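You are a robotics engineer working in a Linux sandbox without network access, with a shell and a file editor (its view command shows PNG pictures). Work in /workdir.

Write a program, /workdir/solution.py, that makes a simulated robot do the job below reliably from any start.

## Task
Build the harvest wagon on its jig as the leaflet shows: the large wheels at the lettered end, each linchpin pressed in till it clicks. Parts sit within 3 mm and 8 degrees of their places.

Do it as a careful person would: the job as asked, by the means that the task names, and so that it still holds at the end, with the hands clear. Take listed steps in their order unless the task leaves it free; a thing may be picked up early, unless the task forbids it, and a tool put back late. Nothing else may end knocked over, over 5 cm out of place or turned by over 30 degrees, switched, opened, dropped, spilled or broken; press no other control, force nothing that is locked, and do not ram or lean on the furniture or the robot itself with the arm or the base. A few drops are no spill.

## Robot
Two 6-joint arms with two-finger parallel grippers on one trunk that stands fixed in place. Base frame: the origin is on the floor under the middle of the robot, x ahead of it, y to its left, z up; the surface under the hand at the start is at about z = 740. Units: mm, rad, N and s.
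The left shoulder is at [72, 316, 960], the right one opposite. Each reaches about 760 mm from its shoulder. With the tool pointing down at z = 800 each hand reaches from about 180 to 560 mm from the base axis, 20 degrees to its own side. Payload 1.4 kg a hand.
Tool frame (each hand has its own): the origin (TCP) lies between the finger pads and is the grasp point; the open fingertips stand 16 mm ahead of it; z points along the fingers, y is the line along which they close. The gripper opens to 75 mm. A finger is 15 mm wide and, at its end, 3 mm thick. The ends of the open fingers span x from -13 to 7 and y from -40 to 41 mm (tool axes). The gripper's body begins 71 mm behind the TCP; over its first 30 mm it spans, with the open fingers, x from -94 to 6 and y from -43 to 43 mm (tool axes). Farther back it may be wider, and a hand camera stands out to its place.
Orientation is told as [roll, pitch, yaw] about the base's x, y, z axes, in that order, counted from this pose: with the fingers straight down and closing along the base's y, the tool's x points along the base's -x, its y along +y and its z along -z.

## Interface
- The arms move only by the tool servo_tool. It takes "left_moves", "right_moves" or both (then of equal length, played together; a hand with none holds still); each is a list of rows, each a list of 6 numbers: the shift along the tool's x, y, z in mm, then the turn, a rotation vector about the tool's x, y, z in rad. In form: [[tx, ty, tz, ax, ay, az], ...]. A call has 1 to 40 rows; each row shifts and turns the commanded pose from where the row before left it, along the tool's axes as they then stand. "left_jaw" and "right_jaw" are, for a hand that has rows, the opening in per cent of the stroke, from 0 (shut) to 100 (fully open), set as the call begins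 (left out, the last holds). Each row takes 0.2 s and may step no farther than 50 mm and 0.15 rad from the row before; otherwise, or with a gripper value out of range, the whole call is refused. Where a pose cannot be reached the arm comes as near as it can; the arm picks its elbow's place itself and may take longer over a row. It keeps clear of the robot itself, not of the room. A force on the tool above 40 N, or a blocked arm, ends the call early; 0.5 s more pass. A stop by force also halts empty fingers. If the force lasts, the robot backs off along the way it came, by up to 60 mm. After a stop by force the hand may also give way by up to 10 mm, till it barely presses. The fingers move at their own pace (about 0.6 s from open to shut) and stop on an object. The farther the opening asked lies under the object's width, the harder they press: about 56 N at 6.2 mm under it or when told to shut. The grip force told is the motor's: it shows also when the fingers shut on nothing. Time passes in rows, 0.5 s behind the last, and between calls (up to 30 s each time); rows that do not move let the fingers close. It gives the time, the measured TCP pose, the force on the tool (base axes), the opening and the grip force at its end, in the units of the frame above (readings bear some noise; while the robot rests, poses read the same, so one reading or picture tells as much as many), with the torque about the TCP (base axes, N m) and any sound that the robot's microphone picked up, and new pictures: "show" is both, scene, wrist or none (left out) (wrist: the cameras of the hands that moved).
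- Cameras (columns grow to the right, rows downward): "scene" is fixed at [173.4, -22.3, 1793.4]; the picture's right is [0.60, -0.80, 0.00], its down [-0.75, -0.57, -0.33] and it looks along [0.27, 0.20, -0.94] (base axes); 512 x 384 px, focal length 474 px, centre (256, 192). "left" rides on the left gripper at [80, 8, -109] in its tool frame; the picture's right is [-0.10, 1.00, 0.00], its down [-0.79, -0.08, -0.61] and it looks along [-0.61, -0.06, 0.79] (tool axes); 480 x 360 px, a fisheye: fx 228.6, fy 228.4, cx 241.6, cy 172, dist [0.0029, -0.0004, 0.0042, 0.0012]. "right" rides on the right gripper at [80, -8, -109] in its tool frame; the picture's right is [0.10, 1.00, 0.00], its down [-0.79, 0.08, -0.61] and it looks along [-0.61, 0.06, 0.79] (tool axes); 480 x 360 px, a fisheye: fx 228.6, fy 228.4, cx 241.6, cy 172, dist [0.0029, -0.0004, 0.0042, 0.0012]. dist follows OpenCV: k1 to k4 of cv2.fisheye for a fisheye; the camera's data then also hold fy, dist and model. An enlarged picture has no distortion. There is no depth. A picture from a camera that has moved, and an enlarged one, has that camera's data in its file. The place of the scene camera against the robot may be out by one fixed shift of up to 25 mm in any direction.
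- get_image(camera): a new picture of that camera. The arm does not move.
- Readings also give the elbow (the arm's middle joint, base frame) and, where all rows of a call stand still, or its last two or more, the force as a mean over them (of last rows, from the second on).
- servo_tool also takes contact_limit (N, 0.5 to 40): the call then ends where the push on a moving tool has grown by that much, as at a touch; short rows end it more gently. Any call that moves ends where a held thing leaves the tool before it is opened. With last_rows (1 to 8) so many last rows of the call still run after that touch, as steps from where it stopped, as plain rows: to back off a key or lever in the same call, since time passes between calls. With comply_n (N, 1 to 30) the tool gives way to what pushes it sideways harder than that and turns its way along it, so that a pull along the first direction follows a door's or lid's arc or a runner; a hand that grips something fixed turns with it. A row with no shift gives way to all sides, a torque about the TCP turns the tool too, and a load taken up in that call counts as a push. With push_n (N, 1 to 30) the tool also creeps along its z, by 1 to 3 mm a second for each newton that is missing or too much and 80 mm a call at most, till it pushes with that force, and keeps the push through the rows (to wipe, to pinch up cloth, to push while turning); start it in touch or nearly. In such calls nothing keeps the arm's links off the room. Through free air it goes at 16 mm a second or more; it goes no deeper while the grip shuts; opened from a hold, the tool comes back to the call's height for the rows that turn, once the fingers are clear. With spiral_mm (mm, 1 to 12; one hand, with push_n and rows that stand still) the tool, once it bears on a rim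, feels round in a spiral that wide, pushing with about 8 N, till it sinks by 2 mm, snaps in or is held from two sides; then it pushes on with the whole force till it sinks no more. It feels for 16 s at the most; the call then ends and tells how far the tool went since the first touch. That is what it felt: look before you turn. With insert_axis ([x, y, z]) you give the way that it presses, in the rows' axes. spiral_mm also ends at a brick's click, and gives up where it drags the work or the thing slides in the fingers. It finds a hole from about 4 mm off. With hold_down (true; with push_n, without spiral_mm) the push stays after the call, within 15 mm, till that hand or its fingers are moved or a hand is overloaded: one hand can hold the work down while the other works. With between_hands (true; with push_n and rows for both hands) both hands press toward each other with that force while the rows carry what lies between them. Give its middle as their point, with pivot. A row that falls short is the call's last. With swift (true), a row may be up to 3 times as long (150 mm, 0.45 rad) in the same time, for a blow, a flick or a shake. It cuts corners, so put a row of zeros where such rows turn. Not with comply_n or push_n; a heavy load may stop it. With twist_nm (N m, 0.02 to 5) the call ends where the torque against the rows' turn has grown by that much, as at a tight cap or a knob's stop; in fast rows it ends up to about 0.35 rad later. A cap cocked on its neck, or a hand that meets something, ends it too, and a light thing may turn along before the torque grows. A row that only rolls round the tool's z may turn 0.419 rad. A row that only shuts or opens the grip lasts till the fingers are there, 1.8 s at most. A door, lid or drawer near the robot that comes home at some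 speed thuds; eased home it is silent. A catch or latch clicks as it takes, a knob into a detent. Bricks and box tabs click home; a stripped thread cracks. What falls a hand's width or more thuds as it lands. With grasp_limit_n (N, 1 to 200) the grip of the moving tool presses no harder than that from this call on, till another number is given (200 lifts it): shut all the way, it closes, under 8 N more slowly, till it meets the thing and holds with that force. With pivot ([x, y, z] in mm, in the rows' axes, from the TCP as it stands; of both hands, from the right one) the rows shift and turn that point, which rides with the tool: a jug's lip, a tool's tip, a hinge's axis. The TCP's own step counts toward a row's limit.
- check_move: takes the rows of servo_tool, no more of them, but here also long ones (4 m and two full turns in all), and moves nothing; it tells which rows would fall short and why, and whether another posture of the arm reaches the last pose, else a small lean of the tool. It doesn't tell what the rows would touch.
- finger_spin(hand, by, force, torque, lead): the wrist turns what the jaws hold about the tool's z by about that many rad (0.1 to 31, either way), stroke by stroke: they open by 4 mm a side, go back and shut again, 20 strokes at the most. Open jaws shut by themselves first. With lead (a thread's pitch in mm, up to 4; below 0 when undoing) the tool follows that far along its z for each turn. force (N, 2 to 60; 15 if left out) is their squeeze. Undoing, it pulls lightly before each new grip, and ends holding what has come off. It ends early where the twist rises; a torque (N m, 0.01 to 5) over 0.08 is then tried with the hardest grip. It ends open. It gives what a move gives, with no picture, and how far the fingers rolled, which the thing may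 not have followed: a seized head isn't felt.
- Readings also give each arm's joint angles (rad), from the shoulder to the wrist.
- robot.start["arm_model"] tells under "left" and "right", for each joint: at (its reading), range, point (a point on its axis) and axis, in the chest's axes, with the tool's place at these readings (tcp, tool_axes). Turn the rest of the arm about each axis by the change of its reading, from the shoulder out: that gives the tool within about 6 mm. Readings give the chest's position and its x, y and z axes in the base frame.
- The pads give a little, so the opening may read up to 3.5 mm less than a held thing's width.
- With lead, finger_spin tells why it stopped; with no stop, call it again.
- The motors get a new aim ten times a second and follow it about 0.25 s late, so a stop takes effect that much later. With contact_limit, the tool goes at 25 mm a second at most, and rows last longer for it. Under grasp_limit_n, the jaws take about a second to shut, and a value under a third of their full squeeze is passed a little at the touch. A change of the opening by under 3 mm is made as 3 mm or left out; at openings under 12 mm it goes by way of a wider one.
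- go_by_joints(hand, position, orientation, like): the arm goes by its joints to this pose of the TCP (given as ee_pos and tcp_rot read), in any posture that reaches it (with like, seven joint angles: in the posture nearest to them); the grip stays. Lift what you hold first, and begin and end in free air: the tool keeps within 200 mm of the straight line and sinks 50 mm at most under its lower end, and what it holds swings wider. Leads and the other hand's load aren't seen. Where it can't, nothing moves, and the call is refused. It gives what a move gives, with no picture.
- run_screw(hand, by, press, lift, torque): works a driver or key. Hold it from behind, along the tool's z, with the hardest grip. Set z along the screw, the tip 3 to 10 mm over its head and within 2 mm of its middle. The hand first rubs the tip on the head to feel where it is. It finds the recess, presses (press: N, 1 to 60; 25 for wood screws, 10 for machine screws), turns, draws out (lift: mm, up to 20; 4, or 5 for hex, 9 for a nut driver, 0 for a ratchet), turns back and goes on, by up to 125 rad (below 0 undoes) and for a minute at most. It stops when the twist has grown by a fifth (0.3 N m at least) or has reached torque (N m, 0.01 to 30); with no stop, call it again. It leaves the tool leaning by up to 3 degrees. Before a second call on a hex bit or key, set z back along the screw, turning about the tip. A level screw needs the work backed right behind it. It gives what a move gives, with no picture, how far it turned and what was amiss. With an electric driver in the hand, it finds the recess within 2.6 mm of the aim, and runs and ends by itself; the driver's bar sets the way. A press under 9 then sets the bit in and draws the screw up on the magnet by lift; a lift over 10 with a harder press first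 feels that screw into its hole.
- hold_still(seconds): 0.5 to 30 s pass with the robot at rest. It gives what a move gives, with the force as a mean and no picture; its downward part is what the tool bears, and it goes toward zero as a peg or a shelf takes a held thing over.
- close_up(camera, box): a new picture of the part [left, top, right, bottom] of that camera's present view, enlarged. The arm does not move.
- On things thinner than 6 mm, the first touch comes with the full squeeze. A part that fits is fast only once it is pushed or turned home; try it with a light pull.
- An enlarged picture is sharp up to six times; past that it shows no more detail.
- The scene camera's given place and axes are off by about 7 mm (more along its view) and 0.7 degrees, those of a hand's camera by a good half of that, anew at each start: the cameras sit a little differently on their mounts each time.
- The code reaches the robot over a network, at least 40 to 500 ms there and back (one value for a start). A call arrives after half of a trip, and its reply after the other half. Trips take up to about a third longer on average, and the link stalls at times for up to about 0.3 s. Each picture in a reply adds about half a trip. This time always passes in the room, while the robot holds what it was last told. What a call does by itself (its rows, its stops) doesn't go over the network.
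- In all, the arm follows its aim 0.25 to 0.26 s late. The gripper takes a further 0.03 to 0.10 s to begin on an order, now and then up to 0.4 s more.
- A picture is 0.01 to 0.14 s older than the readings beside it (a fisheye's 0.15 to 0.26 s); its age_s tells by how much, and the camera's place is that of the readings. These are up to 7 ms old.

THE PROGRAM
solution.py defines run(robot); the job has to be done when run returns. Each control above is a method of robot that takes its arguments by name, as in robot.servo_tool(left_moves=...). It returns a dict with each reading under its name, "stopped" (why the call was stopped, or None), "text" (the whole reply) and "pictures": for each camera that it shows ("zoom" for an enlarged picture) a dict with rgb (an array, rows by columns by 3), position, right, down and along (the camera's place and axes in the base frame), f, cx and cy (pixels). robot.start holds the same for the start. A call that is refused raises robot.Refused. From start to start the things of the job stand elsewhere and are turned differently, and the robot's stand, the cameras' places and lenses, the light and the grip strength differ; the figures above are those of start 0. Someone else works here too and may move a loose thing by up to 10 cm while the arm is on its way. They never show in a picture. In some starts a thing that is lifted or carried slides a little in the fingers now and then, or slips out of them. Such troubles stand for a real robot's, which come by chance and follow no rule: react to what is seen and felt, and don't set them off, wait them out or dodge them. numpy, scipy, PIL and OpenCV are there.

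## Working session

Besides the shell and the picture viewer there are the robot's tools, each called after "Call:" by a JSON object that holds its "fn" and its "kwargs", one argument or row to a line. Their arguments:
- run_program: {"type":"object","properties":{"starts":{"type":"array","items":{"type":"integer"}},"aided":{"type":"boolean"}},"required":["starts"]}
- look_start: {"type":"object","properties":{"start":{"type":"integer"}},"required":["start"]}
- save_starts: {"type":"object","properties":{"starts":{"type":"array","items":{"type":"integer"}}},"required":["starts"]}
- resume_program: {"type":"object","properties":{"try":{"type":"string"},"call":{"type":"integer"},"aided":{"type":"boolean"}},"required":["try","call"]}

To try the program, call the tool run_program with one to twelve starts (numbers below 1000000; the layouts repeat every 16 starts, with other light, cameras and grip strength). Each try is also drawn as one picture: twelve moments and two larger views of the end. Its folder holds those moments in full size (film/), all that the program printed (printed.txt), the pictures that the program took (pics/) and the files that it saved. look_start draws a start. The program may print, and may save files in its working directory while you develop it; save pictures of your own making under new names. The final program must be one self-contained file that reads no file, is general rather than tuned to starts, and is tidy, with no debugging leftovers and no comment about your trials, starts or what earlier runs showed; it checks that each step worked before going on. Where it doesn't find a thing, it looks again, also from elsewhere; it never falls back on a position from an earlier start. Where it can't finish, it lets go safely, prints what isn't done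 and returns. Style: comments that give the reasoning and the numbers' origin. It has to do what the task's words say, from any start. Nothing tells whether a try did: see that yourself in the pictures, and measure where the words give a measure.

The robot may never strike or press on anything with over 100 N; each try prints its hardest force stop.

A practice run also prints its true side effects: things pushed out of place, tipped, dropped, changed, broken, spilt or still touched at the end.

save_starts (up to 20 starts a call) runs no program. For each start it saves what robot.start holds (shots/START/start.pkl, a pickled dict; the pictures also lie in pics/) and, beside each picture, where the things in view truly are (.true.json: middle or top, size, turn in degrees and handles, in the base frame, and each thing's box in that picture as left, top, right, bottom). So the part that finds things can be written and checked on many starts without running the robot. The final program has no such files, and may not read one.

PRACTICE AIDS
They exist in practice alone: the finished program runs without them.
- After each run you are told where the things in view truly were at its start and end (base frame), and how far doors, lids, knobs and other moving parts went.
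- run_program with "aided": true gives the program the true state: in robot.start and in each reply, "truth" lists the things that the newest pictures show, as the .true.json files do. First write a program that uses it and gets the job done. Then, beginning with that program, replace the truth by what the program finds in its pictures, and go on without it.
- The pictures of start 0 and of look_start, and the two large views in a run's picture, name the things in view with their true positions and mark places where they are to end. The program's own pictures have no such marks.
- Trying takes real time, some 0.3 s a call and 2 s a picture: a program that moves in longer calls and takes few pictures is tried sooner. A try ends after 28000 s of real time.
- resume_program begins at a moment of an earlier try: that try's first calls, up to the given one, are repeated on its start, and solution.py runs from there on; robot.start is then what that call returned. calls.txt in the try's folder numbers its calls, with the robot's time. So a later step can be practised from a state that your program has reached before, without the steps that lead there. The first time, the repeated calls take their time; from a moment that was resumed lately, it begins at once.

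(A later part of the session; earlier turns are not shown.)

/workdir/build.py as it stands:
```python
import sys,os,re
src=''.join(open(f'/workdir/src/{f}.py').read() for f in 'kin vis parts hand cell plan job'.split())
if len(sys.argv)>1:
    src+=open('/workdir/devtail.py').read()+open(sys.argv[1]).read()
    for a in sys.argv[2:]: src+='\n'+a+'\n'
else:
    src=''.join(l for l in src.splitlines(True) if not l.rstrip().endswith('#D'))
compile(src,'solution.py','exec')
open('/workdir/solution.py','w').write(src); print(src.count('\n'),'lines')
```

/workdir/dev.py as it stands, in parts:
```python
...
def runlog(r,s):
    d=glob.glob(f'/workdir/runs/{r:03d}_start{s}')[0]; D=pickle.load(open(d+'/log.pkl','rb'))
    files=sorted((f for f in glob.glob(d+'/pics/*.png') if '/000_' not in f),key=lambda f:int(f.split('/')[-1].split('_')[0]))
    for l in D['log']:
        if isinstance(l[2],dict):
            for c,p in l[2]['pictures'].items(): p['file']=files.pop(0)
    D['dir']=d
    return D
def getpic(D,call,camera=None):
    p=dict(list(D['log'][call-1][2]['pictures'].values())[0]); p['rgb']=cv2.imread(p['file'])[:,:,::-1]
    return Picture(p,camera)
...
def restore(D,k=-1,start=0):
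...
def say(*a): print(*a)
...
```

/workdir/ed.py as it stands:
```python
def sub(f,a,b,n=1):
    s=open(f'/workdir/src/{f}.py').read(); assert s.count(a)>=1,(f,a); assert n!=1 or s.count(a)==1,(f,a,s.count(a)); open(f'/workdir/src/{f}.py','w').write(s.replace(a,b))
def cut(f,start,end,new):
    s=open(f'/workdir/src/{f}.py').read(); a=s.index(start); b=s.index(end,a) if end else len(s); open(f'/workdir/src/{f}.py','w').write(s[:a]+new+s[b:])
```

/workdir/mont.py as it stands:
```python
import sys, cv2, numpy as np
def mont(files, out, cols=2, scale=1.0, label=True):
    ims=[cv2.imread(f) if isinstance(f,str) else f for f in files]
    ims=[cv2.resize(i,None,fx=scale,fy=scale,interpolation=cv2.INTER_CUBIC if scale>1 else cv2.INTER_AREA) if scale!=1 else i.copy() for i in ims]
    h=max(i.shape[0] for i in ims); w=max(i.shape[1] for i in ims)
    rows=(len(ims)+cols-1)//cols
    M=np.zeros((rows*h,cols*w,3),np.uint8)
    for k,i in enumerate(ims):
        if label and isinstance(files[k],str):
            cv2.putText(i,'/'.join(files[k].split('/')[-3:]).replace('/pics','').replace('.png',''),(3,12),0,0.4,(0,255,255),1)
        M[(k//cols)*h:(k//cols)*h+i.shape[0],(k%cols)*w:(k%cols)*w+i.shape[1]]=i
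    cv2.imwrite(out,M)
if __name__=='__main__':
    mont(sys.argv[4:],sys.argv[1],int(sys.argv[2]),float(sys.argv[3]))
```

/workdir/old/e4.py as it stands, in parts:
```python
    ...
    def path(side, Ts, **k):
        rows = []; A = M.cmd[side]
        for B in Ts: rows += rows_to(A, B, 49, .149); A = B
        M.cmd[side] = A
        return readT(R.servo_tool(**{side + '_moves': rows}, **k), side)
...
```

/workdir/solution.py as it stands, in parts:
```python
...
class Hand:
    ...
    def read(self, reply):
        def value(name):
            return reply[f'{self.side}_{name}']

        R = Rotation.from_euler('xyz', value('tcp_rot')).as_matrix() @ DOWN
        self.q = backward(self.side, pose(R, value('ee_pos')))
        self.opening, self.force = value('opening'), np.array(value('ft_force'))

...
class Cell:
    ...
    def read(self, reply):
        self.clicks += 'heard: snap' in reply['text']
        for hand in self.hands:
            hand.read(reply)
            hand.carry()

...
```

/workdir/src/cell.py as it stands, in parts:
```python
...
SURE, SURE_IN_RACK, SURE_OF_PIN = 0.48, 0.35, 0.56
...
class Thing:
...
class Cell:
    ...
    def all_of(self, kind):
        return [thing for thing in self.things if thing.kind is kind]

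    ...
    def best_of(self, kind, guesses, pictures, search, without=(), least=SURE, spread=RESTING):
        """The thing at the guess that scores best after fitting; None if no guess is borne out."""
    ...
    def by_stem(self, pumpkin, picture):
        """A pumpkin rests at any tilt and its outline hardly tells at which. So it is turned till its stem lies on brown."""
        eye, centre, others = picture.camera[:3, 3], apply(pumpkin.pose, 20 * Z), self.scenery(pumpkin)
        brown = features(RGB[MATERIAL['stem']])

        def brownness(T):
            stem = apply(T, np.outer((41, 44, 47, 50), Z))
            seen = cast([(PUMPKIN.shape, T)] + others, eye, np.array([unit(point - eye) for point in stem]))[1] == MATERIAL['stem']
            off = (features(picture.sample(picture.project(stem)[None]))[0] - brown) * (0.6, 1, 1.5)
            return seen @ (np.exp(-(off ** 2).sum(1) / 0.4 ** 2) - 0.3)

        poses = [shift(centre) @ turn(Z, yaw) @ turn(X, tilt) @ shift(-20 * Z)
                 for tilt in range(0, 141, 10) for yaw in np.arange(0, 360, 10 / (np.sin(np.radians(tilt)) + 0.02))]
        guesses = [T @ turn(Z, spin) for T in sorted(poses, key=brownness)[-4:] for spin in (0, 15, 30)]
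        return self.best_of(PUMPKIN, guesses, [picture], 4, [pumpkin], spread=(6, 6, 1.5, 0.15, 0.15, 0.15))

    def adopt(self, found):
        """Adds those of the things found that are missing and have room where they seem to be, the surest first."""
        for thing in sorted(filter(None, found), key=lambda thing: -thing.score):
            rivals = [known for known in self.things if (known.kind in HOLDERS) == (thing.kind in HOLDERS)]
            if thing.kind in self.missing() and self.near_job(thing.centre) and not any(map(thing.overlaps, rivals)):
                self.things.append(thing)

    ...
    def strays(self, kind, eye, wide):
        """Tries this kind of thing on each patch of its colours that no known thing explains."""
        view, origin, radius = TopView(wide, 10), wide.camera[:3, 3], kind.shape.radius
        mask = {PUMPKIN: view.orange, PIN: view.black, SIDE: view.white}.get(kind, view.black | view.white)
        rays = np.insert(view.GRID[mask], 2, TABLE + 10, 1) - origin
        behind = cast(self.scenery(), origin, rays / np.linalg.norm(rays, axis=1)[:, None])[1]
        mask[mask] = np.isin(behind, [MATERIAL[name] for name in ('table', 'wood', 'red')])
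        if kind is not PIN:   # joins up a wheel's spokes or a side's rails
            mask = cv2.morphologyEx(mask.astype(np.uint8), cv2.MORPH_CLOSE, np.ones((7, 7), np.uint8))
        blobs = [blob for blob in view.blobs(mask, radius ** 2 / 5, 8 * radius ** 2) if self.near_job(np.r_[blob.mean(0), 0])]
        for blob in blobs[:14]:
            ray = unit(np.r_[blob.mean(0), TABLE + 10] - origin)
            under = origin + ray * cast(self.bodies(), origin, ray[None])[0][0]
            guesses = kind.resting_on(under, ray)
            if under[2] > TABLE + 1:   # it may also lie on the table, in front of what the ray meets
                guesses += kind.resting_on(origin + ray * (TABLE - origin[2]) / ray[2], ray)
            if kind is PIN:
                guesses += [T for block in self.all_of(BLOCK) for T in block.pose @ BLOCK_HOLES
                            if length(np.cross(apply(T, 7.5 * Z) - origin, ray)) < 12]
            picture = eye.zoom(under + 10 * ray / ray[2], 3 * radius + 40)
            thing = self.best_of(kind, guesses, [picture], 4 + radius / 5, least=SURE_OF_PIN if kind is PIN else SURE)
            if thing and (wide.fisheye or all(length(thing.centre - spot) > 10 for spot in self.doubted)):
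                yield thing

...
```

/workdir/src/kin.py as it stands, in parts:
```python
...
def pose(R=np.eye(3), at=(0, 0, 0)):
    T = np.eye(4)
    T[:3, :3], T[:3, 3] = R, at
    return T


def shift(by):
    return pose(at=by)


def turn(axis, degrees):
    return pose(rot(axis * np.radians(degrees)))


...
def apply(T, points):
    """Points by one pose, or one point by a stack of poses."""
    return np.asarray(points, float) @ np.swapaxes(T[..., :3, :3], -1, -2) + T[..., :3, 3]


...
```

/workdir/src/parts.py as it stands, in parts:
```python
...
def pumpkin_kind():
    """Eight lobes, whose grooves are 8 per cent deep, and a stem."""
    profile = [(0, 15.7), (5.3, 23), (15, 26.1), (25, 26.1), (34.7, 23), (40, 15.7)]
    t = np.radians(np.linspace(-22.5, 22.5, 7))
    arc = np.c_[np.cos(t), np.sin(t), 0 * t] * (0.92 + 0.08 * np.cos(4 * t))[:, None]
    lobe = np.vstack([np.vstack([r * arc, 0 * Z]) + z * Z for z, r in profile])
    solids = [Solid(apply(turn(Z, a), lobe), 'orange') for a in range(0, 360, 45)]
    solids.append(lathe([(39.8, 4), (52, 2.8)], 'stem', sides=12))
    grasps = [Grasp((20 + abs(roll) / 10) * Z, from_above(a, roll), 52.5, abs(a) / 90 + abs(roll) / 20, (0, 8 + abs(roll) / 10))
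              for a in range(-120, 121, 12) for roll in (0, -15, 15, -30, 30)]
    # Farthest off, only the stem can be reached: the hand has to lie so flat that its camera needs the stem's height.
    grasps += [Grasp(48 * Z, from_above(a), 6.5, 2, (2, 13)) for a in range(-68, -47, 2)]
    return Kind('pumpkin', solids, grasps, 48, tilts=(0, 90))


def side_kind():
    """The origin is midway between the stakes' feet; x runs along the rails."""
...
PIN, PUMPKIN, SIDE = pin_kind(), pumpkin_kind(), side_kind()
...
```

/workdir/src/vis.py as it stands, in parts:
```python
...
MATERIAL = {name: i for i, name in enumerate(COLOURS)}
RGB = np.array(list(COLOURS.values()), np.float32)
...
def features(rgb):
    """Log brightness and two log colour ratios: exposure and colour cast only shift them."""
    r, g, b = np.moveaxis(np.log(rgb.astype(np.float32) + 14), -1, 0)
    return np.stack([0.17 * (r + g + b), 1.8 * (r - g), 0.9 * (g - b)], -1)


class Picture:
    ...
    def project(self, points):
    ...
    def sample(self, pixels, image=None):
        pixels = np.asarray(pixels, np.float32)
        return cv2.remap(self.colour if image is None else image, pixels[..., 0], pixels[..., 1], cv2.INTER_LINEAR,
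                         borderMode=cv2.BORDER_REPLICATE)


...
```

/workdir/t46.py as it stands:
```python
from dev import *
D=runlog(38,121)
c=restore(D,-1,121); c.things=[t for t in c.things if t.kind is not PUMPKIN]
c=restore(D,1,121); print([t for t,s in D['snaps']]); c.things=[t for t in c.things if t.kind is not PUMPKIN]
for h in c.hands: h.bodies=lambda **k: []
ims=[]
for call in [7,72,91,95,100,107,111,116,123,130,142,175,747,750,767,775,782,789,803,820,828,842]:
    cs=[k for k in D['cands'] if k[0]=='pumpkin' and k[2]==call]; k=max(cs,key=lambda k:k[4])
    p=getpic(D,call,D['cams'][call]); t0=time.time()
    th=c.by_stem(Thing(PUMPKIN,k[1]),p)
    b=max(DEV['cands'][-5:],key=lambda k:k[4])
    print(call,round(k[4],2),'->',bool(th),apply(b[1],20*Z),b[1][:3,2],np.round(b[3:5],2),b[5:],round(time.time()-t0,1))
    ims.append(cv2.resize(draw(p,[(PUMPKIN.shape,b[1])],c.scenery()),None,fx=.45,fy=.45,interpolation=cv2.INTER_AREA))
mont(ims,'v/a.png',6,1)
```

```bash
cd /workdir; export OMP_NUM_THREADS=1; cat src/plan.py
```

```text
# ---------------------------------------------------------------------------------------------------- planning

MARGIN = 18.0     # kept on long ways, where the arm trails and is known to a few millimetres only
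STAND_OFF = 45.0  # a hand comes in and backs out by this much along its fingers
LIFT = 40.0
PASSES = 2        # the most handovers for one part
FIRMEST = 31.0    # N: push fits take up to 25 and the joints' friction some more; the robot stops at 40
GAZE = unit((-0.29, 0, 0.96))   # from the camera, in the tool's axes: near the picture's middle, clear of the fingers


def strain(hand, T, reserve=0.06):
    """How awkward each of a stack of tool poses is for the arm; infinite where a joint has less than `reserve` left."""
    spare, lowest = room(hand.joints_for(T)), (T[..., 2, :3] @ PALM_CORNERS.T).min(-1) + T[..., 2, 3]
    cost = 0.1 / np.maximum(spare, 0.06) + 1.5 * (1 + T[..., 2, 2])
    for P in hand.failed:   # a pose within 80 mm and 18 degrees of one that did not work is the second choice
        cost += (np.linalg.norm(T[..., :3, 3] - P[:3, 3], axis=-1) < 80) & ((T[..., :3, :3] * P[:3, :3]).sum((-1, -2)) > 2.9)
    return np.where((spare > reserve) & (lowest > TABLE), cost, np.inf)


def strain_pressing(hand, poses, reserve=0.06):
    """The same for pressing down from these poses: the aims have to lead far, and yet stay within their ranges."""
    cost = strain(hand, poses, reserve)
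    for i in cheapest(cost, None):
        q = hand.joints_for(poses[i])
        lead = hand.push(q, -FIRMEST * Z)
        cost[i] += 4 * length(lead) if room(q + lead) > reserve - 0.04 else np.inf
    return cost


def in_sight(camera, points, bodies, beyond):
    """The share of the points that the camera sees past the bodies, with so many mm free behind them."""
    rays = points - camera[:3, 3]
    distance = np.linalg.norm(rays, axis=1)
    return np.mean(cast(bodies, camera[:3, 3], rays / distance[:, None], -1e4)[0] > distance + beyond)


def cheapest(cost, most):
    """The indices of the finite costs, in rising order."""
    order = np.argsort(cost, axis=None)[:most]
    return [np.unravel_index(i, cost.shape) for i in order if np.isfinite(cost.flat[i])]


def thinned(items, most):
    return items[::1 + len(items) // most]


def attitudes(most_lean):
    """Tool orientations all round, the fingers leaning up to that many degrees from straight down."""
    leans = [rot(np.radians((a, b, 0))) for a, b in itertools.product(range(-90, 91, 15), repeat=2)
             if np.hypot(a, b) <= most_lean]
    return np.array([pose(R @ rot(Z * np.radians(yaw)) @ DOWN) for R in leans for yaw in range(0, 360, 20)])


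def parking(hand):
    """A tool pose out to the hand's own side, away from the other's work."""
    y = hand.cell.wagon[1, 3]
    return pose(rot(-0.2 * Y) @ DOWN, (280, np.clip(y + 370, 300, 520) if hand.side == 'left' else min(y - 420, -300), 1010))


def backed(T):
    return T @ shift(-STAND_OFF * Z)


def lifted(T):
    return shift(LIFT * Z) @ T


def aside(hand, T):
    return shift(np.sign(SHOULDER[hand.side][1]) * 90 * Y) @ T


class Space:
    """What one hand has to keep clear of. The other arm is taken as it stands, or with the tool pose given."""

    def __init__(self, hand, other_at=None, without=None, berth=0.0):
        cell, other = hand.cell, hand.cell.other(hand)
        self.hand, self.berth = hand, berth
        self.bodies = cell.bodies(hand.held, without) + cell.surroundings()
        self.other = other.bodies(None if other_at is None else other.joints_for(other_at))

    def clearance(self, q, opening, loaded=False):
        balls = self.hand.balls(q, opening)
        if loaded and self.hand.held:
            balls = np.vstack([balls, carried(self.hand.tool_at(q) @ self.hand.grip, self.hand.held.kind.balls)])
        return min(gap(balls, self.bodies), gap(balls, self.other) - self.berth)

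    def allows(self, poses, opening, margin=2.0):
        """Whether the hand can go straight through these poses. The first is the tightest and is tried first."""
        way = poses[:1]
        for T in poses[1:]:
            way += between(way[-1], T, 14, 0.2)
        joints = (self.hand.joints_for(T) for T in way)
        return all(room(q) > 0.02 and self.clearance(q, opening) > margin for q in joints)

    def route(self, goal, opening):
        """Joint readings that lead to `goal` by straight ways in joint space, round all that is in the way; or None.

        Of a net of likely waypoints the shortest way is tried, and its first blocked leg is struck out.
        """
        hand = self.hand
        ends = [hand.q, goal]
        tips = [hand.tool_at(q) for q in ends]
        tight = [self.clearance(q, opening, True) for q in ends]

        def free(q):
            # An end may lie nearer to something than the margin; from there the way has to draw off.
            at = hand.tool_at(q)[:3, 3]
            need = min([MARGIN] + [c - 2 + length(at - T[:3, 3]) / 8 for c, T in zip(tight, tips)])
            return room(q) > -0.05 and self.clearance(q, opening, True) >= need

        @functools.cache
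        def passable(i, j):
            a, b = nodes[i], nodes[j]
            return all(map(free, np.linspace(a, b, int(np.abs(b - a) @ (500, 500, 450, 250, 180, 100) / 25) + 3)))

        nodes = ends
        if passable(0, 1):
            return [goal]
        random = np.random.default_rng(0)
        vias = [hand.joints_for(shift(way) @ T) for T in tips for way in
                (50 * Z, 110 * Z, 170 * Z, -60 * T[:3, 2], 100 * Z - 70 * X, *random.normal((0, 0, 40), 50, (12, 3)))]
        vias += [hand.joints_for(aside(hand, T)) for T in tips]
        vias += [ends[0] + (goal - ends[0]) * random.random() + random.normal((0, -0.3, 0, 0, 0, 0), 0.35)
                 for _ in range(50)]
        nodes = ends + [q for q in vias if room(q) > 0 and free(q)]
        far = cdist(*2 * [np.array(nodes) * (1, 1, 1, 0.5, 0.5, 0.3)]) + 0.15
        for _ in range(600):
            onward = dijkstra(far, indices=1, return_predecessors=True)[1]
            if onward[0] < 0:
                return None
            way = [0]
            while way[-1] != 1:
                way.append(onward[way[-1]])
            legs = sorted((min(leg), max(leg)) for leg in zip(way, way[1:]))
            blocked = next((leg for leg in legs if not passable(*leg)), None)
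            if not blocked:
                return [nodes[i] for i in way[1:]]
            far[blocked] = far[blocked[::-1]] = np.inf


def viewpoints(hand, target, distances, margin):
    """Tool poses from which the hand's camera looks at `target`, the easiest first."""
    space = Space(hand)
    poses = np.concatenate([shift(target) @ attitudes(45) @ shift(-hand.mount[:3, 3] - d * GAZE) for d in distances])
    cost = strain(hand, poses)
    return (poses[i] for i in cheapest(cost, 600) if space.allows([poses[i]], 75, margin))


def lookout(hand, camera):
    """Where the hand waits while the scene camera looks: it parks, unless it would hide less somewhere else."""
    grid = [*itertools.product((-200, -100, 0, 100), (-260, -130, 130, 260), (10,))]
    points = apply(hand.cell.wagon, grid + [*itertools.product((-90, -30, 30, 90), (-70, -25, 25, 70), (50,))])

    def seen(T):
        return in_sight(camera, points, hand.bodies(hand.joints_for(T)), 0)

    if seen(parking(hand)) > 0.85:
        return parking(hand)
    space = Space(hand)
    poses = [shift(SHOULDER[hand.side] * (1, 1, 0)) @ turn(Z, bearing) @ pose(rot(-0.2 * Y) @ DOWN, (reach, 0, z))
             for z in (1010, 900) for reach in (240, 340) for bearing in range(-75, 76, 15)]
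    return max([parking(hand)] + [T for T in poses if space.allows([T], 75, 29)], key=seen)


class Place:
    """Where a part is to end: it goes in along `way`, is `depth` mm in when it is home, and may seem `slack` mm short.

    A pin secures the `wheel` of another place. A push down on it, outside the keel, would tip the wagon off its jig.
    So the other hand bears on one of the spots `counter`, which lie about over the keel's far edge.
    """

    def __init__(self, wagon, name, kind, T, way, depth, slack, wheel=None, counter=()):
        self.name, self.kind, self.pose, self.way = name, kind, wagon @ T, wagon[:3, :3] @ way
        self.depth, self.slack, self.wheel = depth, slack, wheel
        self.counter = [apply(wagon, spot) for spot in counter]
        self.thing, self.done = None, False   # the part that has been set in, and whether it is known to be home

    def short_of(self, T, mm):
        return shift(-mm * self.way) @ T

    def across(self, v):
        return v - (v @ self.way) * self.way

    def miss(self, thing, home):
        """How far the thing's leading end is off the way in (a vector), and how far short of home it is."""
        nose = thing.kind.nose(home, self.way)
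        v = apply(thing.pose, nose) - apply(home, nose)
        say('   miss', self.across(v), 'short', round(-v @ self.way, 2), 'tilt', np.degrees(rotvec((thing.pose @ inv(home))[:3, :3])))  #D
        return self.across(v), -v @ self.way

    def lane(self, T):
        """From the tool's pose at home back to the mouth, to where the hand arrives."""
        mouth = self.short_of(T, self.depth + 5)
        return [T, mouth, shift(25 * Z) @ mouth]


class Plan:
    """The ways to bring a part to its place: straight from where it lies, or passed from hand to hand.

    A lying pin has to be turned upright, and one arm may reach a part while only the other reaches its place.
    """

    def __init__(self, cell, thing, place):
        self.cell, self.thing, self.place, self.kind, self.grasps = cell, thing, place, place.kind, place.kind.grasps
        self.tools = self.kind.alike[:, None] @ np.array([grasp.tool for grasp in self.grasps])
        self.spaces = {hand: Space(hand, parking(cell.other(hand)), thing) for hand in cell.hands}
        self.own, self.rehearsed = np.array([grasp.cost for grasp in self.grasps]), {}
        # For each hand that may do the placing: the other's pose meanwhile, what that costs, and the room that it leaves.
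        self.at_place = {hand: self.steadying(hand) if place.counter else (None, 0, self.spaces[hand]) for hand in cell.hands}
        # Two hands can hold a pin at once only by its two ends.
        points = np.array([grasp.point for grasp in self.grasps])
        apart = np.where((cdist(points, points) > 15) | (self.kind is not PIN), 0, np.inf)
        # onward[n]: for each hand and grasp, the least cost of all that follows with n handovers to come.
        self.onward = [{hand: self.own + [self.placing(hand, grasp.tool, grasp.release, 2.5)[0] for grasp in self.grasps]
                        for hand in cell.hands}]
        self.feasible = any(np.isfinite(cost).any() for cost in self.onward[0].values())
        for _ in range(PASSES):
            self.onward.append({hand: self.own + (apart + self.onward[-1][cell.other(hand)]).min(1) for hand in cell.hands})

    # ---- at the place

    def steadying(self, placer):
        """Finds a pose for the other hand with its shut fingertips on the wagon, its camera on the place and its bulk
        away from it."""
        holder, place = self.cell.other(placer), self.place
        tools = place.pose @ self.tools[:, [grasp.width > 10 for grasp in self.grasps]]
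        free = (tools[i] for i in thinned(cheapest(strain_pressing(placer, tools), None), 300)
                if self.spaces[placer].allows(place.lane(tools[i]), 15, 2.5))
        heads = thinned(list(itertools.islice(free, 100)), 13)   # a sample of the placer's better poses
        poses = np.concatenate([shift(spot) @ attitudes(75) @ shift(-TIP) for spot in place.counter])
        apart = [np.linalg.norm((apply(poses, s.centre) - place.pose[:3, 3])[:, :2], axis=1) for s in PALM]
        pin = apply(place.short_of(place.pose, place.depth + 6), self.kind.balls[:, :3])
        cost = strain_pressing(holder, poses) + np.maximum(170 - np.min(apart, 0), 0) / 70
        # The robot guards its arms against each other by their readings, which may lie 10 mm nearer than they are.
        for berth, i in itertools.product((22, 10), cheapest(cost, 600 if heads else 0)):
            T, camera = poses[i], poses[i] @ holder.mount
            if (unit(pin[0] - camera[:3, 3]) @ camera[:3, 2] > 0.7 and in_sight(camera, pin, gripper(T, 0), 0) > 0.9
                    and self.spaces[holder].allows([shift(12 * Z) @ T, lifted(T)], 0, 5)):
                space = Space(placer, T, self.thing, berth)
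                if sum(space.allows([P, backed(P)], 15, 2.5) for P in heads) > len(heads) / 4:
                    return T, cost[i] + (berth < 22), space

    def placing(self, hand, tool, opening, margin):
        """The cost and the tool's pose at home, for a tool that has this pose in the part's frame.

        Planning ahead takes a wider margin (mm; 25 mrad in the joints for each) than the real grip is given later.
        """
        if self.at_place[hand]:
            poses, (holding, extra, space) = self.place.pose @ self.kind.alike @ tool, self.at_place[hand]
            cost = extra + np.maximum((strain if holding is None else strain_pressing)(hand, poses, margin / 40),
                                      strain(hand, self.place.short_of(poses, self.place.depth), margin / 40))
            for i in cheapest(cost, None):
                if all(space.allows(way, opening, margin) for way in ([poses[i], backed(poses[i])], self.place.lane(poses[i]))):
                    return cost[i], poses[i]
        return np.inf, None

    # ---- on the table

    def picking(self, passes, at):
        """How to take the thing from the pose `at`, so that so many handovers bring it home (None: take it anyhow).

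        Gives the cost, the hand, the grasp, the tool's pose in the thing's frame and the opening; or None.
        """
        hands, poses = self.cell.hands, at @ self.tools
        widths = np.array([grasp.width for grasp in self.grasps])
        digs = apply(poses, TIP)[..., 2] - np.abs(poses[..., 2, 1]) * (widths / 2 + 4) < TABLE
        cost = np.array([strain(hand, poses) + np.where(digs, np.inf, 0)
                         + (self.own if passes is None else self.onward[passes][hand]) for hand in hands])
        for h, i, g in cheapest(cost, 1500):
            T, hand, grasp, space = poses[i, g], hands[h], self.grasps[g], self.spaces[hands[h]]
            opening = next((o for o in (grasp.opening, grasp.width + 4)
                            if all(space.allows([T, P], o, 1.5) for P in (backed(T), lifted(T)))), None)
            if (opening and in_sight(T @ shift(-15 * Z) @ hand.mount, apply(at, self.near(i, grasp)), space.bodies, -1) > 0.5
                    and (passes is None or self.leads_home(hand, g, passes))):
                return cost[h, i, g], hand, grasp, self.tools[i, g], opening

    def near(self, i, grasp):
        """The points of the thing that a camera has to see for this grasp."""
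        points = apply(self.kind.alike[i], self.kind.balls[:, :3])
        return points[np.linalg.norm(self.kind.balls[:, :3] - grasp.point, axis=1) < grasp.width / 2 + 7]

    def resting(self, hand):
        """A tool pose that lays the held thing on a free spot, best one from which a way leads home."""
        space, balls = self.spaces[hand], self.kind.balls
        # The table's front edge is about 235 mm before the wagon's middle.
        spots = [apply(self.cell.wagon, (x, y, 0)) for x in range(-195, 120, 25) for y in range(-330, 300, 25)]
        spots = [spot for spot in spots if gap(np.r_[spot + 30 * Z, self.kind.shape.radius][None], self.cell.bodies(self.thing)) > 12]
        turns = np.concatenate([attitudes(60), [turn(Z, yaw) @ pose(hand.tool[:3, :3]) for yaw in range(0, 360, 20)]])
        centre = apply(turns @ hand.grip, self.kind.shape.centre)
        height = centre[:, 2] - (balls[:, :3] @ (turns @ hand.grip)[:, 2, :3].T + (turns @ hand.grip)[:, 2, 3]).min(0)
        turns[:, :3, 3] = np.outer(height + 0.5, Z) - centre
        poses = np.array([shift(spot) @ turns for spot in spots])
        cost = strain(hand, poses) + height + np.abs(poses[..., 1, 3]) / 200   # flat, and between the two arms
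        free = (poses[i] for i in cheapest(cost, 4000) if space.allows([poses[i], backed(poses[i])], hand.grasp.release, 1.5))
        free = thinned(list(itertools.islice(free, 200)), 10)
        if not free:
            raise Trouble(f'there is no free spot for the {self.kind.name}')
        return next((T for T in free if any(self.picking(n, T @ hand.grip) for n in range(PASSES + 1))), free[0])

    # ---- from hand to hand

    def leads_home(self, hand, g, passes):
        if passes and (hand, g, passes) not in self.rehearsed:
            self.rehearsed[hand, g, passes] = self.meeting(hand, self.grasps[g], inv(self.grasps[g].tool), passes)
        return not passes or self.rehearsed[hand, g, passes] is not None

    def meeting(self, giver, grasp, grip, passes):
        """The giver's pose, and the taker's grasp and pose in the thing's frame, for the first of so many handovers."""
        taker = self.cell.other(giver)
        spins = np.arange(0, len(self.tools), 2 if self.kind.round else 1)
        useful = np.isfinite(self.onward[passes - 1][taker])
        giving = gripper(np.eye(4), grasp.release)

        def fits(i, g):
            """The fingers pass each other, coming and going, and the taker sees its aim with no black finger behind."""
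            T, balls = grip @ self.tools[i, g], gripper_balls(self.grasps[g].opening)
            points = apply(grip, self.near(i, self.grasps[g]))
            return (all(in_sight(T @ shift(-mm * Z) @ taker.mount, points, giving, 300) > 0.45 for mm in (8, STAND_OFF))
                    and all(gap(carried(M, balls), giving) > 3 for mm in (0, 10, 25, STAND_OFF)
                            for M in (T @ shift(-mm * Z), shift(mm * Z) @ T)))

        pairs = [(i, g) for g in np.nonzero(useful)[0] for i in spins if fits(i, g)]
        if not pairs:
            return None
        i, g = np.transpose(pairs)
        relative, x = grip @ self.tools[i, g], self.cell.wagon[0, 3]
        for spot in ((max(x - 130, 370), 0, 880), (max(x - 130, 370), 0, 940), (max(x - 60, 420), 0, 980)):
            poses = shift(spot) @ attitudes(75) @ shift(-PINCH * Z)
            poses = poses[np.isfinite(strain(giver, poses))]
            cost = strain(giver, poses)[:, None] + strain(taker, poses[:, None] @ relative) + self.onward[passes - 1][taker][g]
            for n, in cheapest(cost.min(0), 60):
                for k, in cheapest(cost[:, n], 12):
                    if self.can_meet(giver, poses[k], grasp.release, grip, poses[k] @ relative[n], self.grasps[g[n]].opening):
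                        if self.leads_home(taker, g[n], passes - 1):
                            return poses[k], self.grasps[g[n]], self.tools[i[n], g[n]]
                        break

    def can_meet(self, giver, G, release, grip, T, opening):
        taker = self.cell.other(giver)
        # The robot guards its hands against each other by its readings, so they have to be apart there as well.
        as_read = [forward(hand.side, hand.joints_for(P)) for hand, P in ((giver, G), (taker, T))]
        balls, giving = gripper_balls(opening), gripper(as_read[0], release)
        if any(gap(carried(M, balls), giving) < 3 for mm in (0, 10, 25)
               for M in (as_read[1] @ shift(-mm * Z), shift(mm * as_read[0][:3, 2]) @ as_read[1])):
            return False
        for hand, P, other, width in ((taker, T, G, opening), (giver, G, T, release)):
            # Neither hand may be caught behind the other: each can back out and then draw off to its own side.
            space = Space(hand, other, self.thing)
            if not (space.allows([backed(P), aside(hand, backed(P))], width, 0.7 * MARGIN) and space.allows([P, backed(P)], width)):
                return False
        space = self.spaces[giver]
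        return min(space.clearance(giver.joints_for(G), release), gap(carried(G @ grip, self.kind.balls), space.bodies)) > MARGIN
```

```bash
cd /workdir; export OMP_NUM_THREADS=1; cat > t47.py <<'E'
from ed import *
sub('cell','''            thing = self.best_of(kind, guesses, [picture], 4 + radius / 5, least=SURE_OF_PIN if kind is PIN else SURE)
''','''            thing = self.best_of(kind, guesses, [picture], 4 + radius / 5, least={PIN: SURE_OF_PIN, PUMPKIN: SURE / 2}.get(kind, SURE))
            if thing and kind is PUMPKIN:
                thing = self.by_stem(thing, picture)
''')
sub('cell','''        guesses = [T @ turn(Z, spin) for T in sorted(poses, key=brownness)[-4:] for spin in (0, 15, 30)]
''','''        guesses = [T @ turn(Z, spin) for T in sorted(poses, key=brownness)[-4:] if brownness(T) > 0.3 for spin in (0, 15, 30)]
        say('   stem', [round(brownness(T), 2) for T in sorted(poses, key=brownness)[-4:]])  #D
''')
sub('parts',"tilts=(0, 90))\n\n\ndef side_kind","tilts=(0, 72))\n\n\ndef side_kind")
E
python3 t47.py; python3 t46.py | cut -c1-150 | paste - - | sed 's/np.float..//g'| cut -c1-160; cat > t48.py <<'E'
from dev import *
import re
for d in sorted(glob.glob('runs/03[5-7]_*')):
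    r,s=map(int,re.findall(r'\d+',d)[:2])
    if not os.path.exists(d+'/log.pkl'): continue
    D=runlog(r,s)
    if not any(t=='prep' for t,_ in D['snaps']): continue
    c=restore(D,'prep',s); true=c.all_of(PUMPKIN)[0]; c.things.remove(true)
    for h in c.hands: h.bodies=lambda **k: []
    cs=[k for k in D['cands'] if k[0]=='pumpkin' and k[2]>0]; k=max(cs,key=lambda k:k[4]); call=k[2]
    p=getpic(D,call,D['cams'][call])
    th=c.by_stem(Thing(PUMPKIN,k[1]),p)
    print(r,s,call,round(k[4],2),'->',th and (round(th.score,2),th.centre-true.centre,th.pose[:3,2]))
E
python3 t48.py | paste - - | sed 's/np.float..//g'| cut -c1-160
```

```text
['prep', 'trouble', 'trouble', 'trouble', 'trouble', 'trouble', 'trouble', 'trouble', 8, 9, 10, 'end']	   stem [(0.18), (0.61), (0.84), (1.45)]
7 0.66 -> True [ 610.58 -169.9   761.19] [0.03 0.   1.  ] [0.85 0.67] (134, 163) 0.9	   stem [(0.68), (0.96), (1.09), (1.5)]
72 0.58 -> True [535.97 -55.52 766.39] [-0.55 -0.82  0.12] [0.92 0.74] (71, 79) 1.1	   stem [(1.35), (1.42), (1.46), (1.5)]
91 0.28 -> True [541.52 -59.3  767.45] [-0.82 -0.43  0.38] [0.92 0.71] (146, 158) 1.0	   stem [(0.0), (0.0), (0.0), (0.09)]
95 0.42 -> False [541.52 -59.3  767.45] [-0.82 -0.43  0.38] [0.92 0.71] (146, 158) 0.6	   stem [(1.23), (1.4), (1.56), (1.74)]
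100 0.37 -> True [538.97 -56.07 767.23] [-0.81 -0.44  0.39] [0.86 0.61] (151, 175) 1.0	   stem [(0.41), (1.86), (1.96), (2.25)]
107 0.48 -> True [540.15 -58.79 767.75] [-0.81 -0.45  0.38] [0.86 0.62] (95, 110) 1.1	   stem [(0.0), (0.01), (0.17), (0.83)]
111 0.2 -> False [538.96 -59.88 767.83] [-0.75 -0.67  0.04] [0.64 0.46] (60, 94) 0.9	   stem [(1.53), (1.82), (1.93), (1.96)]
116 0.35 -> True [540.26 -59.06 767.31] [-0.8  -0.43  0.41] [0.89 0.65] (167, 189) 1.1	   stem [(0.97), (1.89), (1.9), (2.35)]
123 0.3 -> True [539.46 -61.88 767.37] [-0.8  -0.45  0.4 ] [0.88 0.58] (120, 136) 1.3	   stem [(1.83), (1.92), (2.04), (2.09)]
130 0.3 -> True [540.87 -59.92 765.29] [-0.82 -0.43  0.37] [0.8  0.58] (128, 160) 1.3	   stem [(1.09), (1.14), (1.26), (1.58)]
142 0.52 -> True [538.71 -57.66 765.43] [-0.83 -0.43  0.36] [0.94 0.68] (80, 85) 1.1	   stem [(0.46), (1.57), (1.85), (2.02)]
175 0.49 -> True [540.42 -57.74 767.08] [-0.82 -0.44  0.38] [0.86 0.62] (92, 107) 1.2	   stem [(0.54), (0.99), (1.43), (1.92)]
747 0.45 -> True [ 307.25 -183.79  767.04] [-0.51  0.8   0.3 ] [0.88 0.62] (212, 240) 1.0	   stem [(1.51), (1.57), (1.93), (2.13)]
750 0.3 -> True [ 306.05 -185.04  766.07] [-0.51  0.81  0.29] [1.   0.73] (147, 147) 0.9	   stem [(1.8), (1.84), (1.86), (1.9)]
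767 0.39 -> True [ 306.79 -182.04  767.55] [-0.5   0.81  0.31] [0.95 0.77] (127, 133) 1.0	   stem [(1.4), (1.41), (1.44), (1.89)]
775 0.32 -> True [ 305.81 -179.35  766.05] [-0.51  0.81  0.29] [0.97 0.73] (174, 179) 1.0	   stem [(0.57), (0.65), (0.78), (0.84)]
782 0.33 -> True [ 305.89 -182.    766.36] [-0.51  0.81  0.3 ] [0.98 0.71] (185, 196) 1.1	   stem [(0.8), (0.93), (1.38), (1.43)]
789 0.55 -> True [ 307.23 -181.73  766.19] [-0.51  0.81  0.29] [1.   0.72] (245, 246) 0.9	   stem [(1.58), (1.79), (2.14), (2.19)]
803 0.3 -> True [ 304.65 -180.26  766.37] [-0.5   0.81  0.31] [0.97 0.66] (171, 177) 1.1	   stem [(1.81), (1.84), (1.88), (1.92)]
820 0.39 -> True [ 306.83 -182.    766.59] [-0.5   0.81  0.31] [0.91 0.72] (118, 130) 1.0	   stem [(1.35), (1.39), (1.42), (1.45)]
828 0.32 -> True [ 306.28 -179.22  766.17] [-0.51  0.81  0.3 ] [0.98 0.73] (175, 179) 1.1	   stem [(0.75), (0.92), (1.5), (1.55)]
842 0.55 -> True [ 307.25 -181.85  765.72] [-0.51  0.81  0.29] [1.   0.72] (252, 252) 1.0	
   stem [(0.23), (0.45), (0.6), (1.52)]	35 80 7 0.67 -> ((0.69), array([-0.12, -0.  ,  0.37]), array([ 0.03, -0.01,  1.  ]))
   stem [(0.66), (0.72), (1.33), (1.61)]	35 81 7 0.79 -> ((0.78), array([-0.04,  0.  ,  0.18]), array([0.01, 0.02, 1.  ]))
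   stem [(0.35), (0.54), (1.47), (1.97)]	35 83 7 0.71 -> ((0.73), array([-0.12, -0.06,  0.41]), array([ 0.  , -0.01,  1.  ]))
   stem [(1.13), (1.66), (2.13), (2.67)]	35 85 7 0.76 -> ((0.76), array([-0.1 , -0.07,  0.21]), array([ 0.01, -0.  ,  1.  ]))
   stem [(0.79), (1.66), (2.35), (2.39)]	35 91 7 0.74 -> ((0.74), array([-0.09, -0.04,  0.26]), array([0.02, 0.01, 1.  ]))
   stem [(0.46), (0.79), (2.09), (2.15)]	35 93 7 0.74 -> ((0.74), array([-0.1 , -0.03,  0.28]), array([0.02, 0.01, 1.  ]))
   stem [(0.56), (0.6), (1.75), (2.03)]	36 100 7 0.75 -> ((0.73), array([ 0.07, -0.02,  0.19]), array([0.04, 0.01, 1.  ]))
   stem [(0.39), (0.54), (1.19), (1.9)]	36 104 7 0.72 -> ((0.73), array([-0.07,  0.03,  0.17]), array([ 0.02, -0.  ,  1.  ]))
   stem [(1.0), (1.48), (1.56), (2.23)]	36 106 7 0.67 -> ((0.68), array([-0.09,  0.18,  0.35]), array([ 0.01, -0.02,  1.  ]))
   stem [(0.21), (0.77), (1.59), (2.01)]	36 111 7 0.7 -> ((0.72), array([-0.11, -0.  ,  0.41]), array([ 0.03, -0.01,  1.  ]))
   stem [(0.46), (0.59), (1.71), (2.58)]	36 98 7 0.73 -> ((0.72), array([-0.1 ,  0.03,  0.35]), array([ 0.01, -0.01,  1.  ]))
   stem [(0.42), (0.49), (0.53), (0.6)]	37 110 7 0.64 -> ((0.57), array([-0.78,  2.89, -0.13]), array([-0.12,  0.45,  0.88]))
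   stem [(0.25), (0.36), (0.71), (1.95)]	37 116 7 0.71 -> ((0.67), array([-0.18,  0.03,  0.39]), array([-0.  , -0.01,  1.  ]))
   stem [(1.72), (1.91), (1.99), (2.32)]	37 118 598 0.78 -> ((0.77), array([ 0.1 , -0.56,  0.9 ]), array([-0.  ,  0.01,  1.  ]))
   stem [(0.62), (0.76), (0.93), (2.05)]	37 119 7 0.64 -> ((0.63), array([0.04, 0.01, 0.15]), array([ 0.02, -0.01,  1.  ]))
   stem [(0.19), (0.6), (0.84), (1.44)]	37 121 7 0.69 -> ((0.67), array([-0.14,  0.  ,  0.52]), array([0.03, 0.  , 1.  ]))
   stem [(0.45), (0.73), (0.89), (1.76)]	37 124 6 0.7 -> ((0.69), array([-0.05, -0.03,  0.35]), array([0.03, 0.01, 1.  ]))
```

```bash
cd /workdir; export OMP_NUM_THREADS=1; cat > t48.py <<'E'
from dev import *
import re
print(features(RGB[MATERIAL['stem']]),features(RGB[MATERIAL['orange']]))
for d in sorted(glob.glob('runs/03[5-7]_*')):
    r,s=map(int,re.findall(r'\d+',d)[:2])
    if not os.path.exists(d+'/log.pkl'): continue
    D=runlog(r,s)
    if not any(t=='prep' for t,_ in D['snaps']): continue
    cs=[k for k in D['cands'] if k[0]=='pumpkin' and k[2]>0]; k=max(cs,key=lambda k:k[4]); call=k[2]
    p=getpic(D,call,D['cams'][call]); F=features(p.sample(p.project(apply(k[1],np.outer((41,44,47,50),Z)))[None]))[0]
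    print(r,s,F.T.round(2).tolist())
E
python3 t48.py
```

```text
[2.08 0.73 0.22] [2.42 1.05 1.04]
35 80 [[2.3399999141693115, 2.5799999237060547, 2.5399999618530273, 2.549999952316284], [0.7799999713897705, 0.38999998569488525, 0.36000001430511475, 0.36000001430511475], [0.3499999940395355, 0.25999999046325684, 0.3199999928474426, 0.28999999165534973]]
35 81 [[2.25, 2.309999942779541, 2.4100000858306885, 2.4100000858306885], [0.9300000071525574, 0.8100000023841858, 0.6600000262260437, 0.6600000262260437], [0.3100000023841858, 0.33000001311302185, 0.3199999928474426, 0.3100000023841858]]
35 83 [[2.369999885559082, 2.5299999713897705, 2.5299999713897705, 2.5299999713897705], [0.6700000166893005, 0.41999998688697815, 0.4099999964237213, 0.4099999964237213], [0.33000001311302185, 0.25, 0.25999999046325684, 0.25999999046325684]]
35 85 [[2.190000057220459, 2.190000057220459, 2.359999895095825, 2.359999895095825], [0.7799999713897705, 0.8100000023841858, 0.6600000262260437, 0.6299999952316284], [0.27000001072883606, 0.3100000023841858, 0.25999999046325684, 0.25999999046325684]]
35 91 [[2.25, 2.309999942779541, 2.380000114440918, 2.390000104904175], [0.800000011920929, 0.75, 0.6800000071525574, 0.6600000262260437], [0.3199999928474426, 0.3199999928474426, 0.3100000023841858, 0.3100000023841858]]
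35 93 [[2.4000000953674316, 2.390000104904175, 2.5799999237060547, 2.569999933242798], [0.699999988079071, 0.6800000071525574, 0.3400000035762787, 0.3199999928474426], [0.2199999988079071, 0.23999999463558197, 0.1899999976158142, 0.20000000298023224]]
36 100 [[2.369999885559082, 2.5399999618530273, 2.5399999618530273, 2.5399999618530273], [0.6700000166893005, 0.4000000059604645, 0.3799999952316284, 0.36000001430511475], [0.30000001192092896, 0.2199999988079071, 0.20999999344348907, 0.20999999344348907]]
36 104 [[2.2200000286102295, 2.259999990463257, 2.430000066757202, 2.430000066757202], [0.9200000166893005, 0.9100000262260437, 0.5400000214576721, 0.5299999713897705], [0.4000000059604645, 0.3100000023841858, 0.2800000011920929, 0.3100000023841858]]
36 106 [[2.1500000953674316, 2.1700000762939453, 2.0999999046325684, 2.4200000762939453], [0.800000011920929, 0.8299999833106995, 0.8999999761581421, 0.5600000023841858], [0.3199999928474426, 0.3199999928474426, 0.44999998807907104, 0.3100000023841858]]
36 111 [[2.3499999046325684, 2.4700000286102295, 2.5, 2.509999990463257], [0.7699999809265137, 0.5, 0.4000000059604645, 0.38999998569488525], [0.3100000023841858, 0.30000001192092896, 0.30000001192092896, 0.30000001192092896]]
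36 98 [[2.25, 2.4600000381469727, 2.4600000381469727, 2.4600000381469727], [0.7099999785423279, 0.38999998569488525, 0.33000001311302185, 0.3799999952316284], [0.33000001311302185, 0.25999999046325684, 0.2800000011920929, 0.25999999046325684]]
37 110 [[2.3299999237060547, 2.609999895095825, 2.5899999141693115, 2.5899999141693115], [0.6600000262260437, 0.33000001311302185, 0.3199999928474426, 0.3400000035762787], [0.20000000298023224, 0.10999999940395355, 0.12999999523162842, 0.11999999731779099]]
37 116 [[2.5799999237060547, 2.5799999237060547, 2.5799999237060547, 2.5799999237060547], [0.4300000071525574, 0.3799999952316284, 0.3799999952316284, 0.3700000047683716], [0.1899999976158142, 0.20000000298023224, 0.20000000298023224, 0.1899999976158142]]
37 118 [[1.9199999570846558, 1.9900000095367432, 2.0399999618530273, 2.049999952316284], [0.7300000190734863, 0.7599999904632568, 0.75, 0.7699999809265137], [0.25999999046325684, 0.28999999165534973, 0.30000001192092896, 0.3400000035762787]]
37 119 [[2.3499999046325684, 2.3499999046325684, 2.549999952316284, 2.549999952316284], [0.7599999904632568, 0.6700000166893005, 0.36000001430511475, 0.3400000035762787], [0.2800000011920929, 0.2800000011920929, 0.1899999976158142, 0.20999999344348907]]
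37 121 [[2.2899999618530273, 2.490000009536743, 2.4700000286102295, 2.490000009536743], [0.8600000143051147, 0.44999998807907104, 0.4399999976158142, 0.4399999976158142], [0.3799999952316284, 0.3199999928474426, 0.3400000035762787, 0.33000001311302185]]
37 124 [[2.390000104904175, 2.4100000858306885, 2.569999933242798, 2.569999933242798], [0.8100000023841858, 0.7099999785423279, 0.4099999964237213, 0.4300000071525574], [0.27000001072883606, 0.28999999165534973, 0.2199999988079071, 0.20999999344348907]]
```

```bash
cd /workdir; export OMP_NUM_THREADS=1; cat > t47.py <<'E'
from ed import *
cut('cell','''        poses = [shift(centre) @ turn(Z, yaw) @ turn(X, tilt)''','''    def adopt(''','''        upright, *tilted = [shift(centre) @ turn(Z, yaw) @ turn(X, tilt) @ shift(-20 * Z) for tilt in range(0, 141, 10)
                            for yaw in np.arange(0, 360, 10 / (np.sin(np.radians(tilt)) + 0.02))]
        # From straight above, the stem's end glares as pale as wood; so upright is always tried.
        poses = [upright] + [T for T in sorted(tilted, key=brownness)[-4:] if brownness(T) > 0.3]
        guesses = [T @ turn(Z, spin) for T in poses for spin in (0, 15, 30)]
        return self.best_of(PUMPKIN, guesses, [picture], 4, [pumpkin], spread=(6, 6, 1.5, 0.15, 0.15, 0.15))

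''')
E
python3 t47.py; python3 t46.py | cut -c1-100; cat > t48.py <<'E'
from dev import *
import re
for d in sorted(glob.glob('runs/03[2-7]_*')):
    r,s=map(int,re.findall(r'\d+',d)[:2])
    if not os.path.exists(d+'/log.pkl'): continue
    D=runlog(r,s)
    if not any(t=='prep' for t,_ in D['snaps']): continue
    c=restore(D,'prep',s); true=c.all_of(PUMPKIN)[0]; c.things.remove(true)
    for h in c.hands: h.bodies=lambda **k: []
    cs=[k for k in D['cands'] if k[0]=='pumpkin' and 20>k[2]>0]; k=max(cs,key=lambda k:k[4]); call=k[2]
    p=getpic(D,call,D['cams'][call])
    th=c.by_stem(Thing(PUMPKIN,k[1]),p)
    print(r,s,round(k[4],2),'->',th and round(th.score,2),th and th.pose[:2,2],end=' | ')
E
python3 t48.py
```

```text
['prep', 'trouble', 'trouble', 'trouble', 'trouble', 'trouble', 'trouble', 'trouble', 8, 9, 10, 'end
7 0.66 -> True [ 610.58 -169.9   761.19] [0.03 0.   1.  ] [0.85 0.67] (134, 163) 0.7
72 0.58 -> True [535.97 -55.52 766.39] [-0.55 -0.82  0.12] [0.92 0.74] (71, 79) 0.8
91 0.28 -> True [541.52 -59.3  767.45] [-0.82 -0.43  0.38] [0.92 0.71] (146, 158) 0.8
95 0.42 -> False [541.53 -59.26 767.29] [-0.82 -0.43  0.38] [0.82 0.62] (133, 163) 0.5
100 0.37 -> True [539.01 -56.05 767.22] [-0.81 -0.44  0.38] [0.86 0.61] (154, 179) 0.8
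107 0.48 -> True [540.15 -58.79 767.75] [-0.81 -0.45  0.38] [0.86 0.62] (95, 110) 0.8
111 0.2 -> False [531.23 -44.03 781.04] [0.05 0.   1.  ] [0.13 0.1 ] (14, 114) 0.8
116 0.35 -> True [540.26 -59.06 767.31] [-0.8  -0.43  0.41] [0.89 0.65] (167, 189) 0.9
123 0.3 -> True [539.46 -61.88 767.37] [-0.8  -0.45  0.4 ] [0.88 0.58] (120, 136) 1.0
130 0.3 -> True [540.87 -59.92 765.29] [-0.82 -0.43  0.37] [0.8  0.58] (128, 160) 1.0
142 0.52 -> True [538.71 -57.66 765.43] [-0.83 -0.43  0.36] [0.94 0.68] (80, 85) 0.8
175 0.49 -> True [540.42 -57.74 767.08] [-0.82 -0.44  0.38] [0.86 0.62] (92, 107) 0.8
747 0.45 -> True [ 307.25 -183.79  767.04] [-0.51  0.8   0.3 ] [0.88 0.62] (212, 240) 0.9
750 0.3 -> True [ 306.05 -185.04  766.07] [-0.51  0.81  0.29] [1.   0.73] (147, 147) 0.7
767 0.39 -> True [ 306.79 -182.04  767.55] [-0.5   0.81  0.31] [0.95 0.77] (127, 133) 0.8
775 0.32 -> True [ 305.81 -179.35  766.05] [-0.51  0.81  0.29] [0.97 0.73] (174, 179) 0.8
782 0.33 -> True [ 305.89 -182.    766.36] [-0.51  0.81  0.3 ] [0.98 0.71] (185, 196) 0.9
789 0.55 -> True [ 307.23 -181.73  766.19] [-0.51  0.81  0.29] [1.   0.72] (245, 246) 0.8
803 0.3 -> True [ 304.65 -180.26  766.37] [-0.5   0.81  0.31] [0.97 0.66] (171, 177) 0.9
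820 0.39 -> True [ 306.83 -182.    766.59] [-0.5   0.81  0.31] [0.91 0.72] (118, 130) 0.8
828 0.32 -> True [ 306.28 -179.22  766.17] [-0.51  0.81  0.3 ] [0.98 0.73] (175, 179) 0.9
842 0.55 -> True [ 307.25 -181.85  765.72] [-0.51  0.81  0.29] [1.   0.72] (252, 252) 0.7
32 34 0.71 -> 0.7 [ 0.01 -0.01] | 32 38 0.68 -> 0.67 [ 0.01 -0.02] | 33 48 0.65 -> 0.65 [ 0.02 -0.01] | 33 49 0.7 -> 0.69 [0.02 0.01] | 33 51 0.73 -> 0.72 [0.01 0.  ] | 33 58 0.63 -> 0.65 [ 0.02 -0.01] | 33 59 0.78 -> 0.77 [0.02 0.01] | 33 61 0.72 -> 0.7 [0.03 0.02] | 34 64 0.6 -> 0.61 [ 0.02 -0.02] | 34 69 0.71 -> 0.72 [0.03 0.  ] | 34 75 0.75 -> 0.74 [0.02 0.01] | 34 77 0.72 -> 0.71 [0.01 0.  ] | 35 80 0.67 -> 0.69 [ 0.03 -0.01] | 35 81 0.79 -> 0.78 [0.01 0.02] | 35 83 0.71 -> 0.73 [ 0.   -0.01] | 35 85 0.76 -> 0.76 [ 0.01 -0.  ] | 35 91 0.74 -> 0.74 [0.02 0.01] | 35 93 0.74 -> 0.74 [0.02 0.01] | 36 100 0.75 -> 0.73 [0.04 0.01] | 36 104 0.72 -> 0.73 [ 0.02 -0.  ] | 36 106 0.67 -> 0.68 [ 0.01 -0.02] | 36 111 0.7 -> 0.72 [ 0.03 -0.01] | 36 98 0.73 -> 0.72 [ 0.01 -0.01] | 37 110 0.64 -> 0.61 [ 0.01 -0.01] | 37 116 0.71 -> 0.7 [ 0.01 -0.  ] | 37 118 0.68 -> 0.62 [ 0.01 -0.  ] | 37 119 0.64 -> 0.63 [ 0.02 -0.01] | 37 121 0.69 -> 0.67 [0.03 0.  ] | 37 124 0.7 -> 0.69 [0.03 0.01] | 
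```

```bash
cd /workdir; export OMP_NUM_THREADS=1; rm -rf old/v6_src; mkdir -p old/v6; cp -r src old/v6/; python3 build.py e_job.py; python3 -c "import ast;ast.parse(open('solution.py').read())"; tail -12 solution.py
```

```text
2266 lines
        say(traceback.format_exc()); print('CRASH', traceback.format_exc().split('\n')[-2])
    snap(job, 'end')
    say('real', round(time.time() - DEV['t0']), 'cpu', round(time.process_time()), 'pictures', sum(len(l[2]['pictures']) for l in DEV['log'] if isinstance(l[2], dict)))
    pickle.dump({k: DEV.get(k) for k in ('log', 'marks', 'snaps', 'cams', 'cands')}, open('log.pkl', 'wb'))
STEPS=None
def main(job):
    global Job
    if STEPS is not None:
        und=job.undone; job.undone=lambda: [p for p in und() if job.steps.index(p) in STEPS]
    Job=lambda robot: job
    _run(job.robot)
def run(robot): dev_run(robot,main)
```

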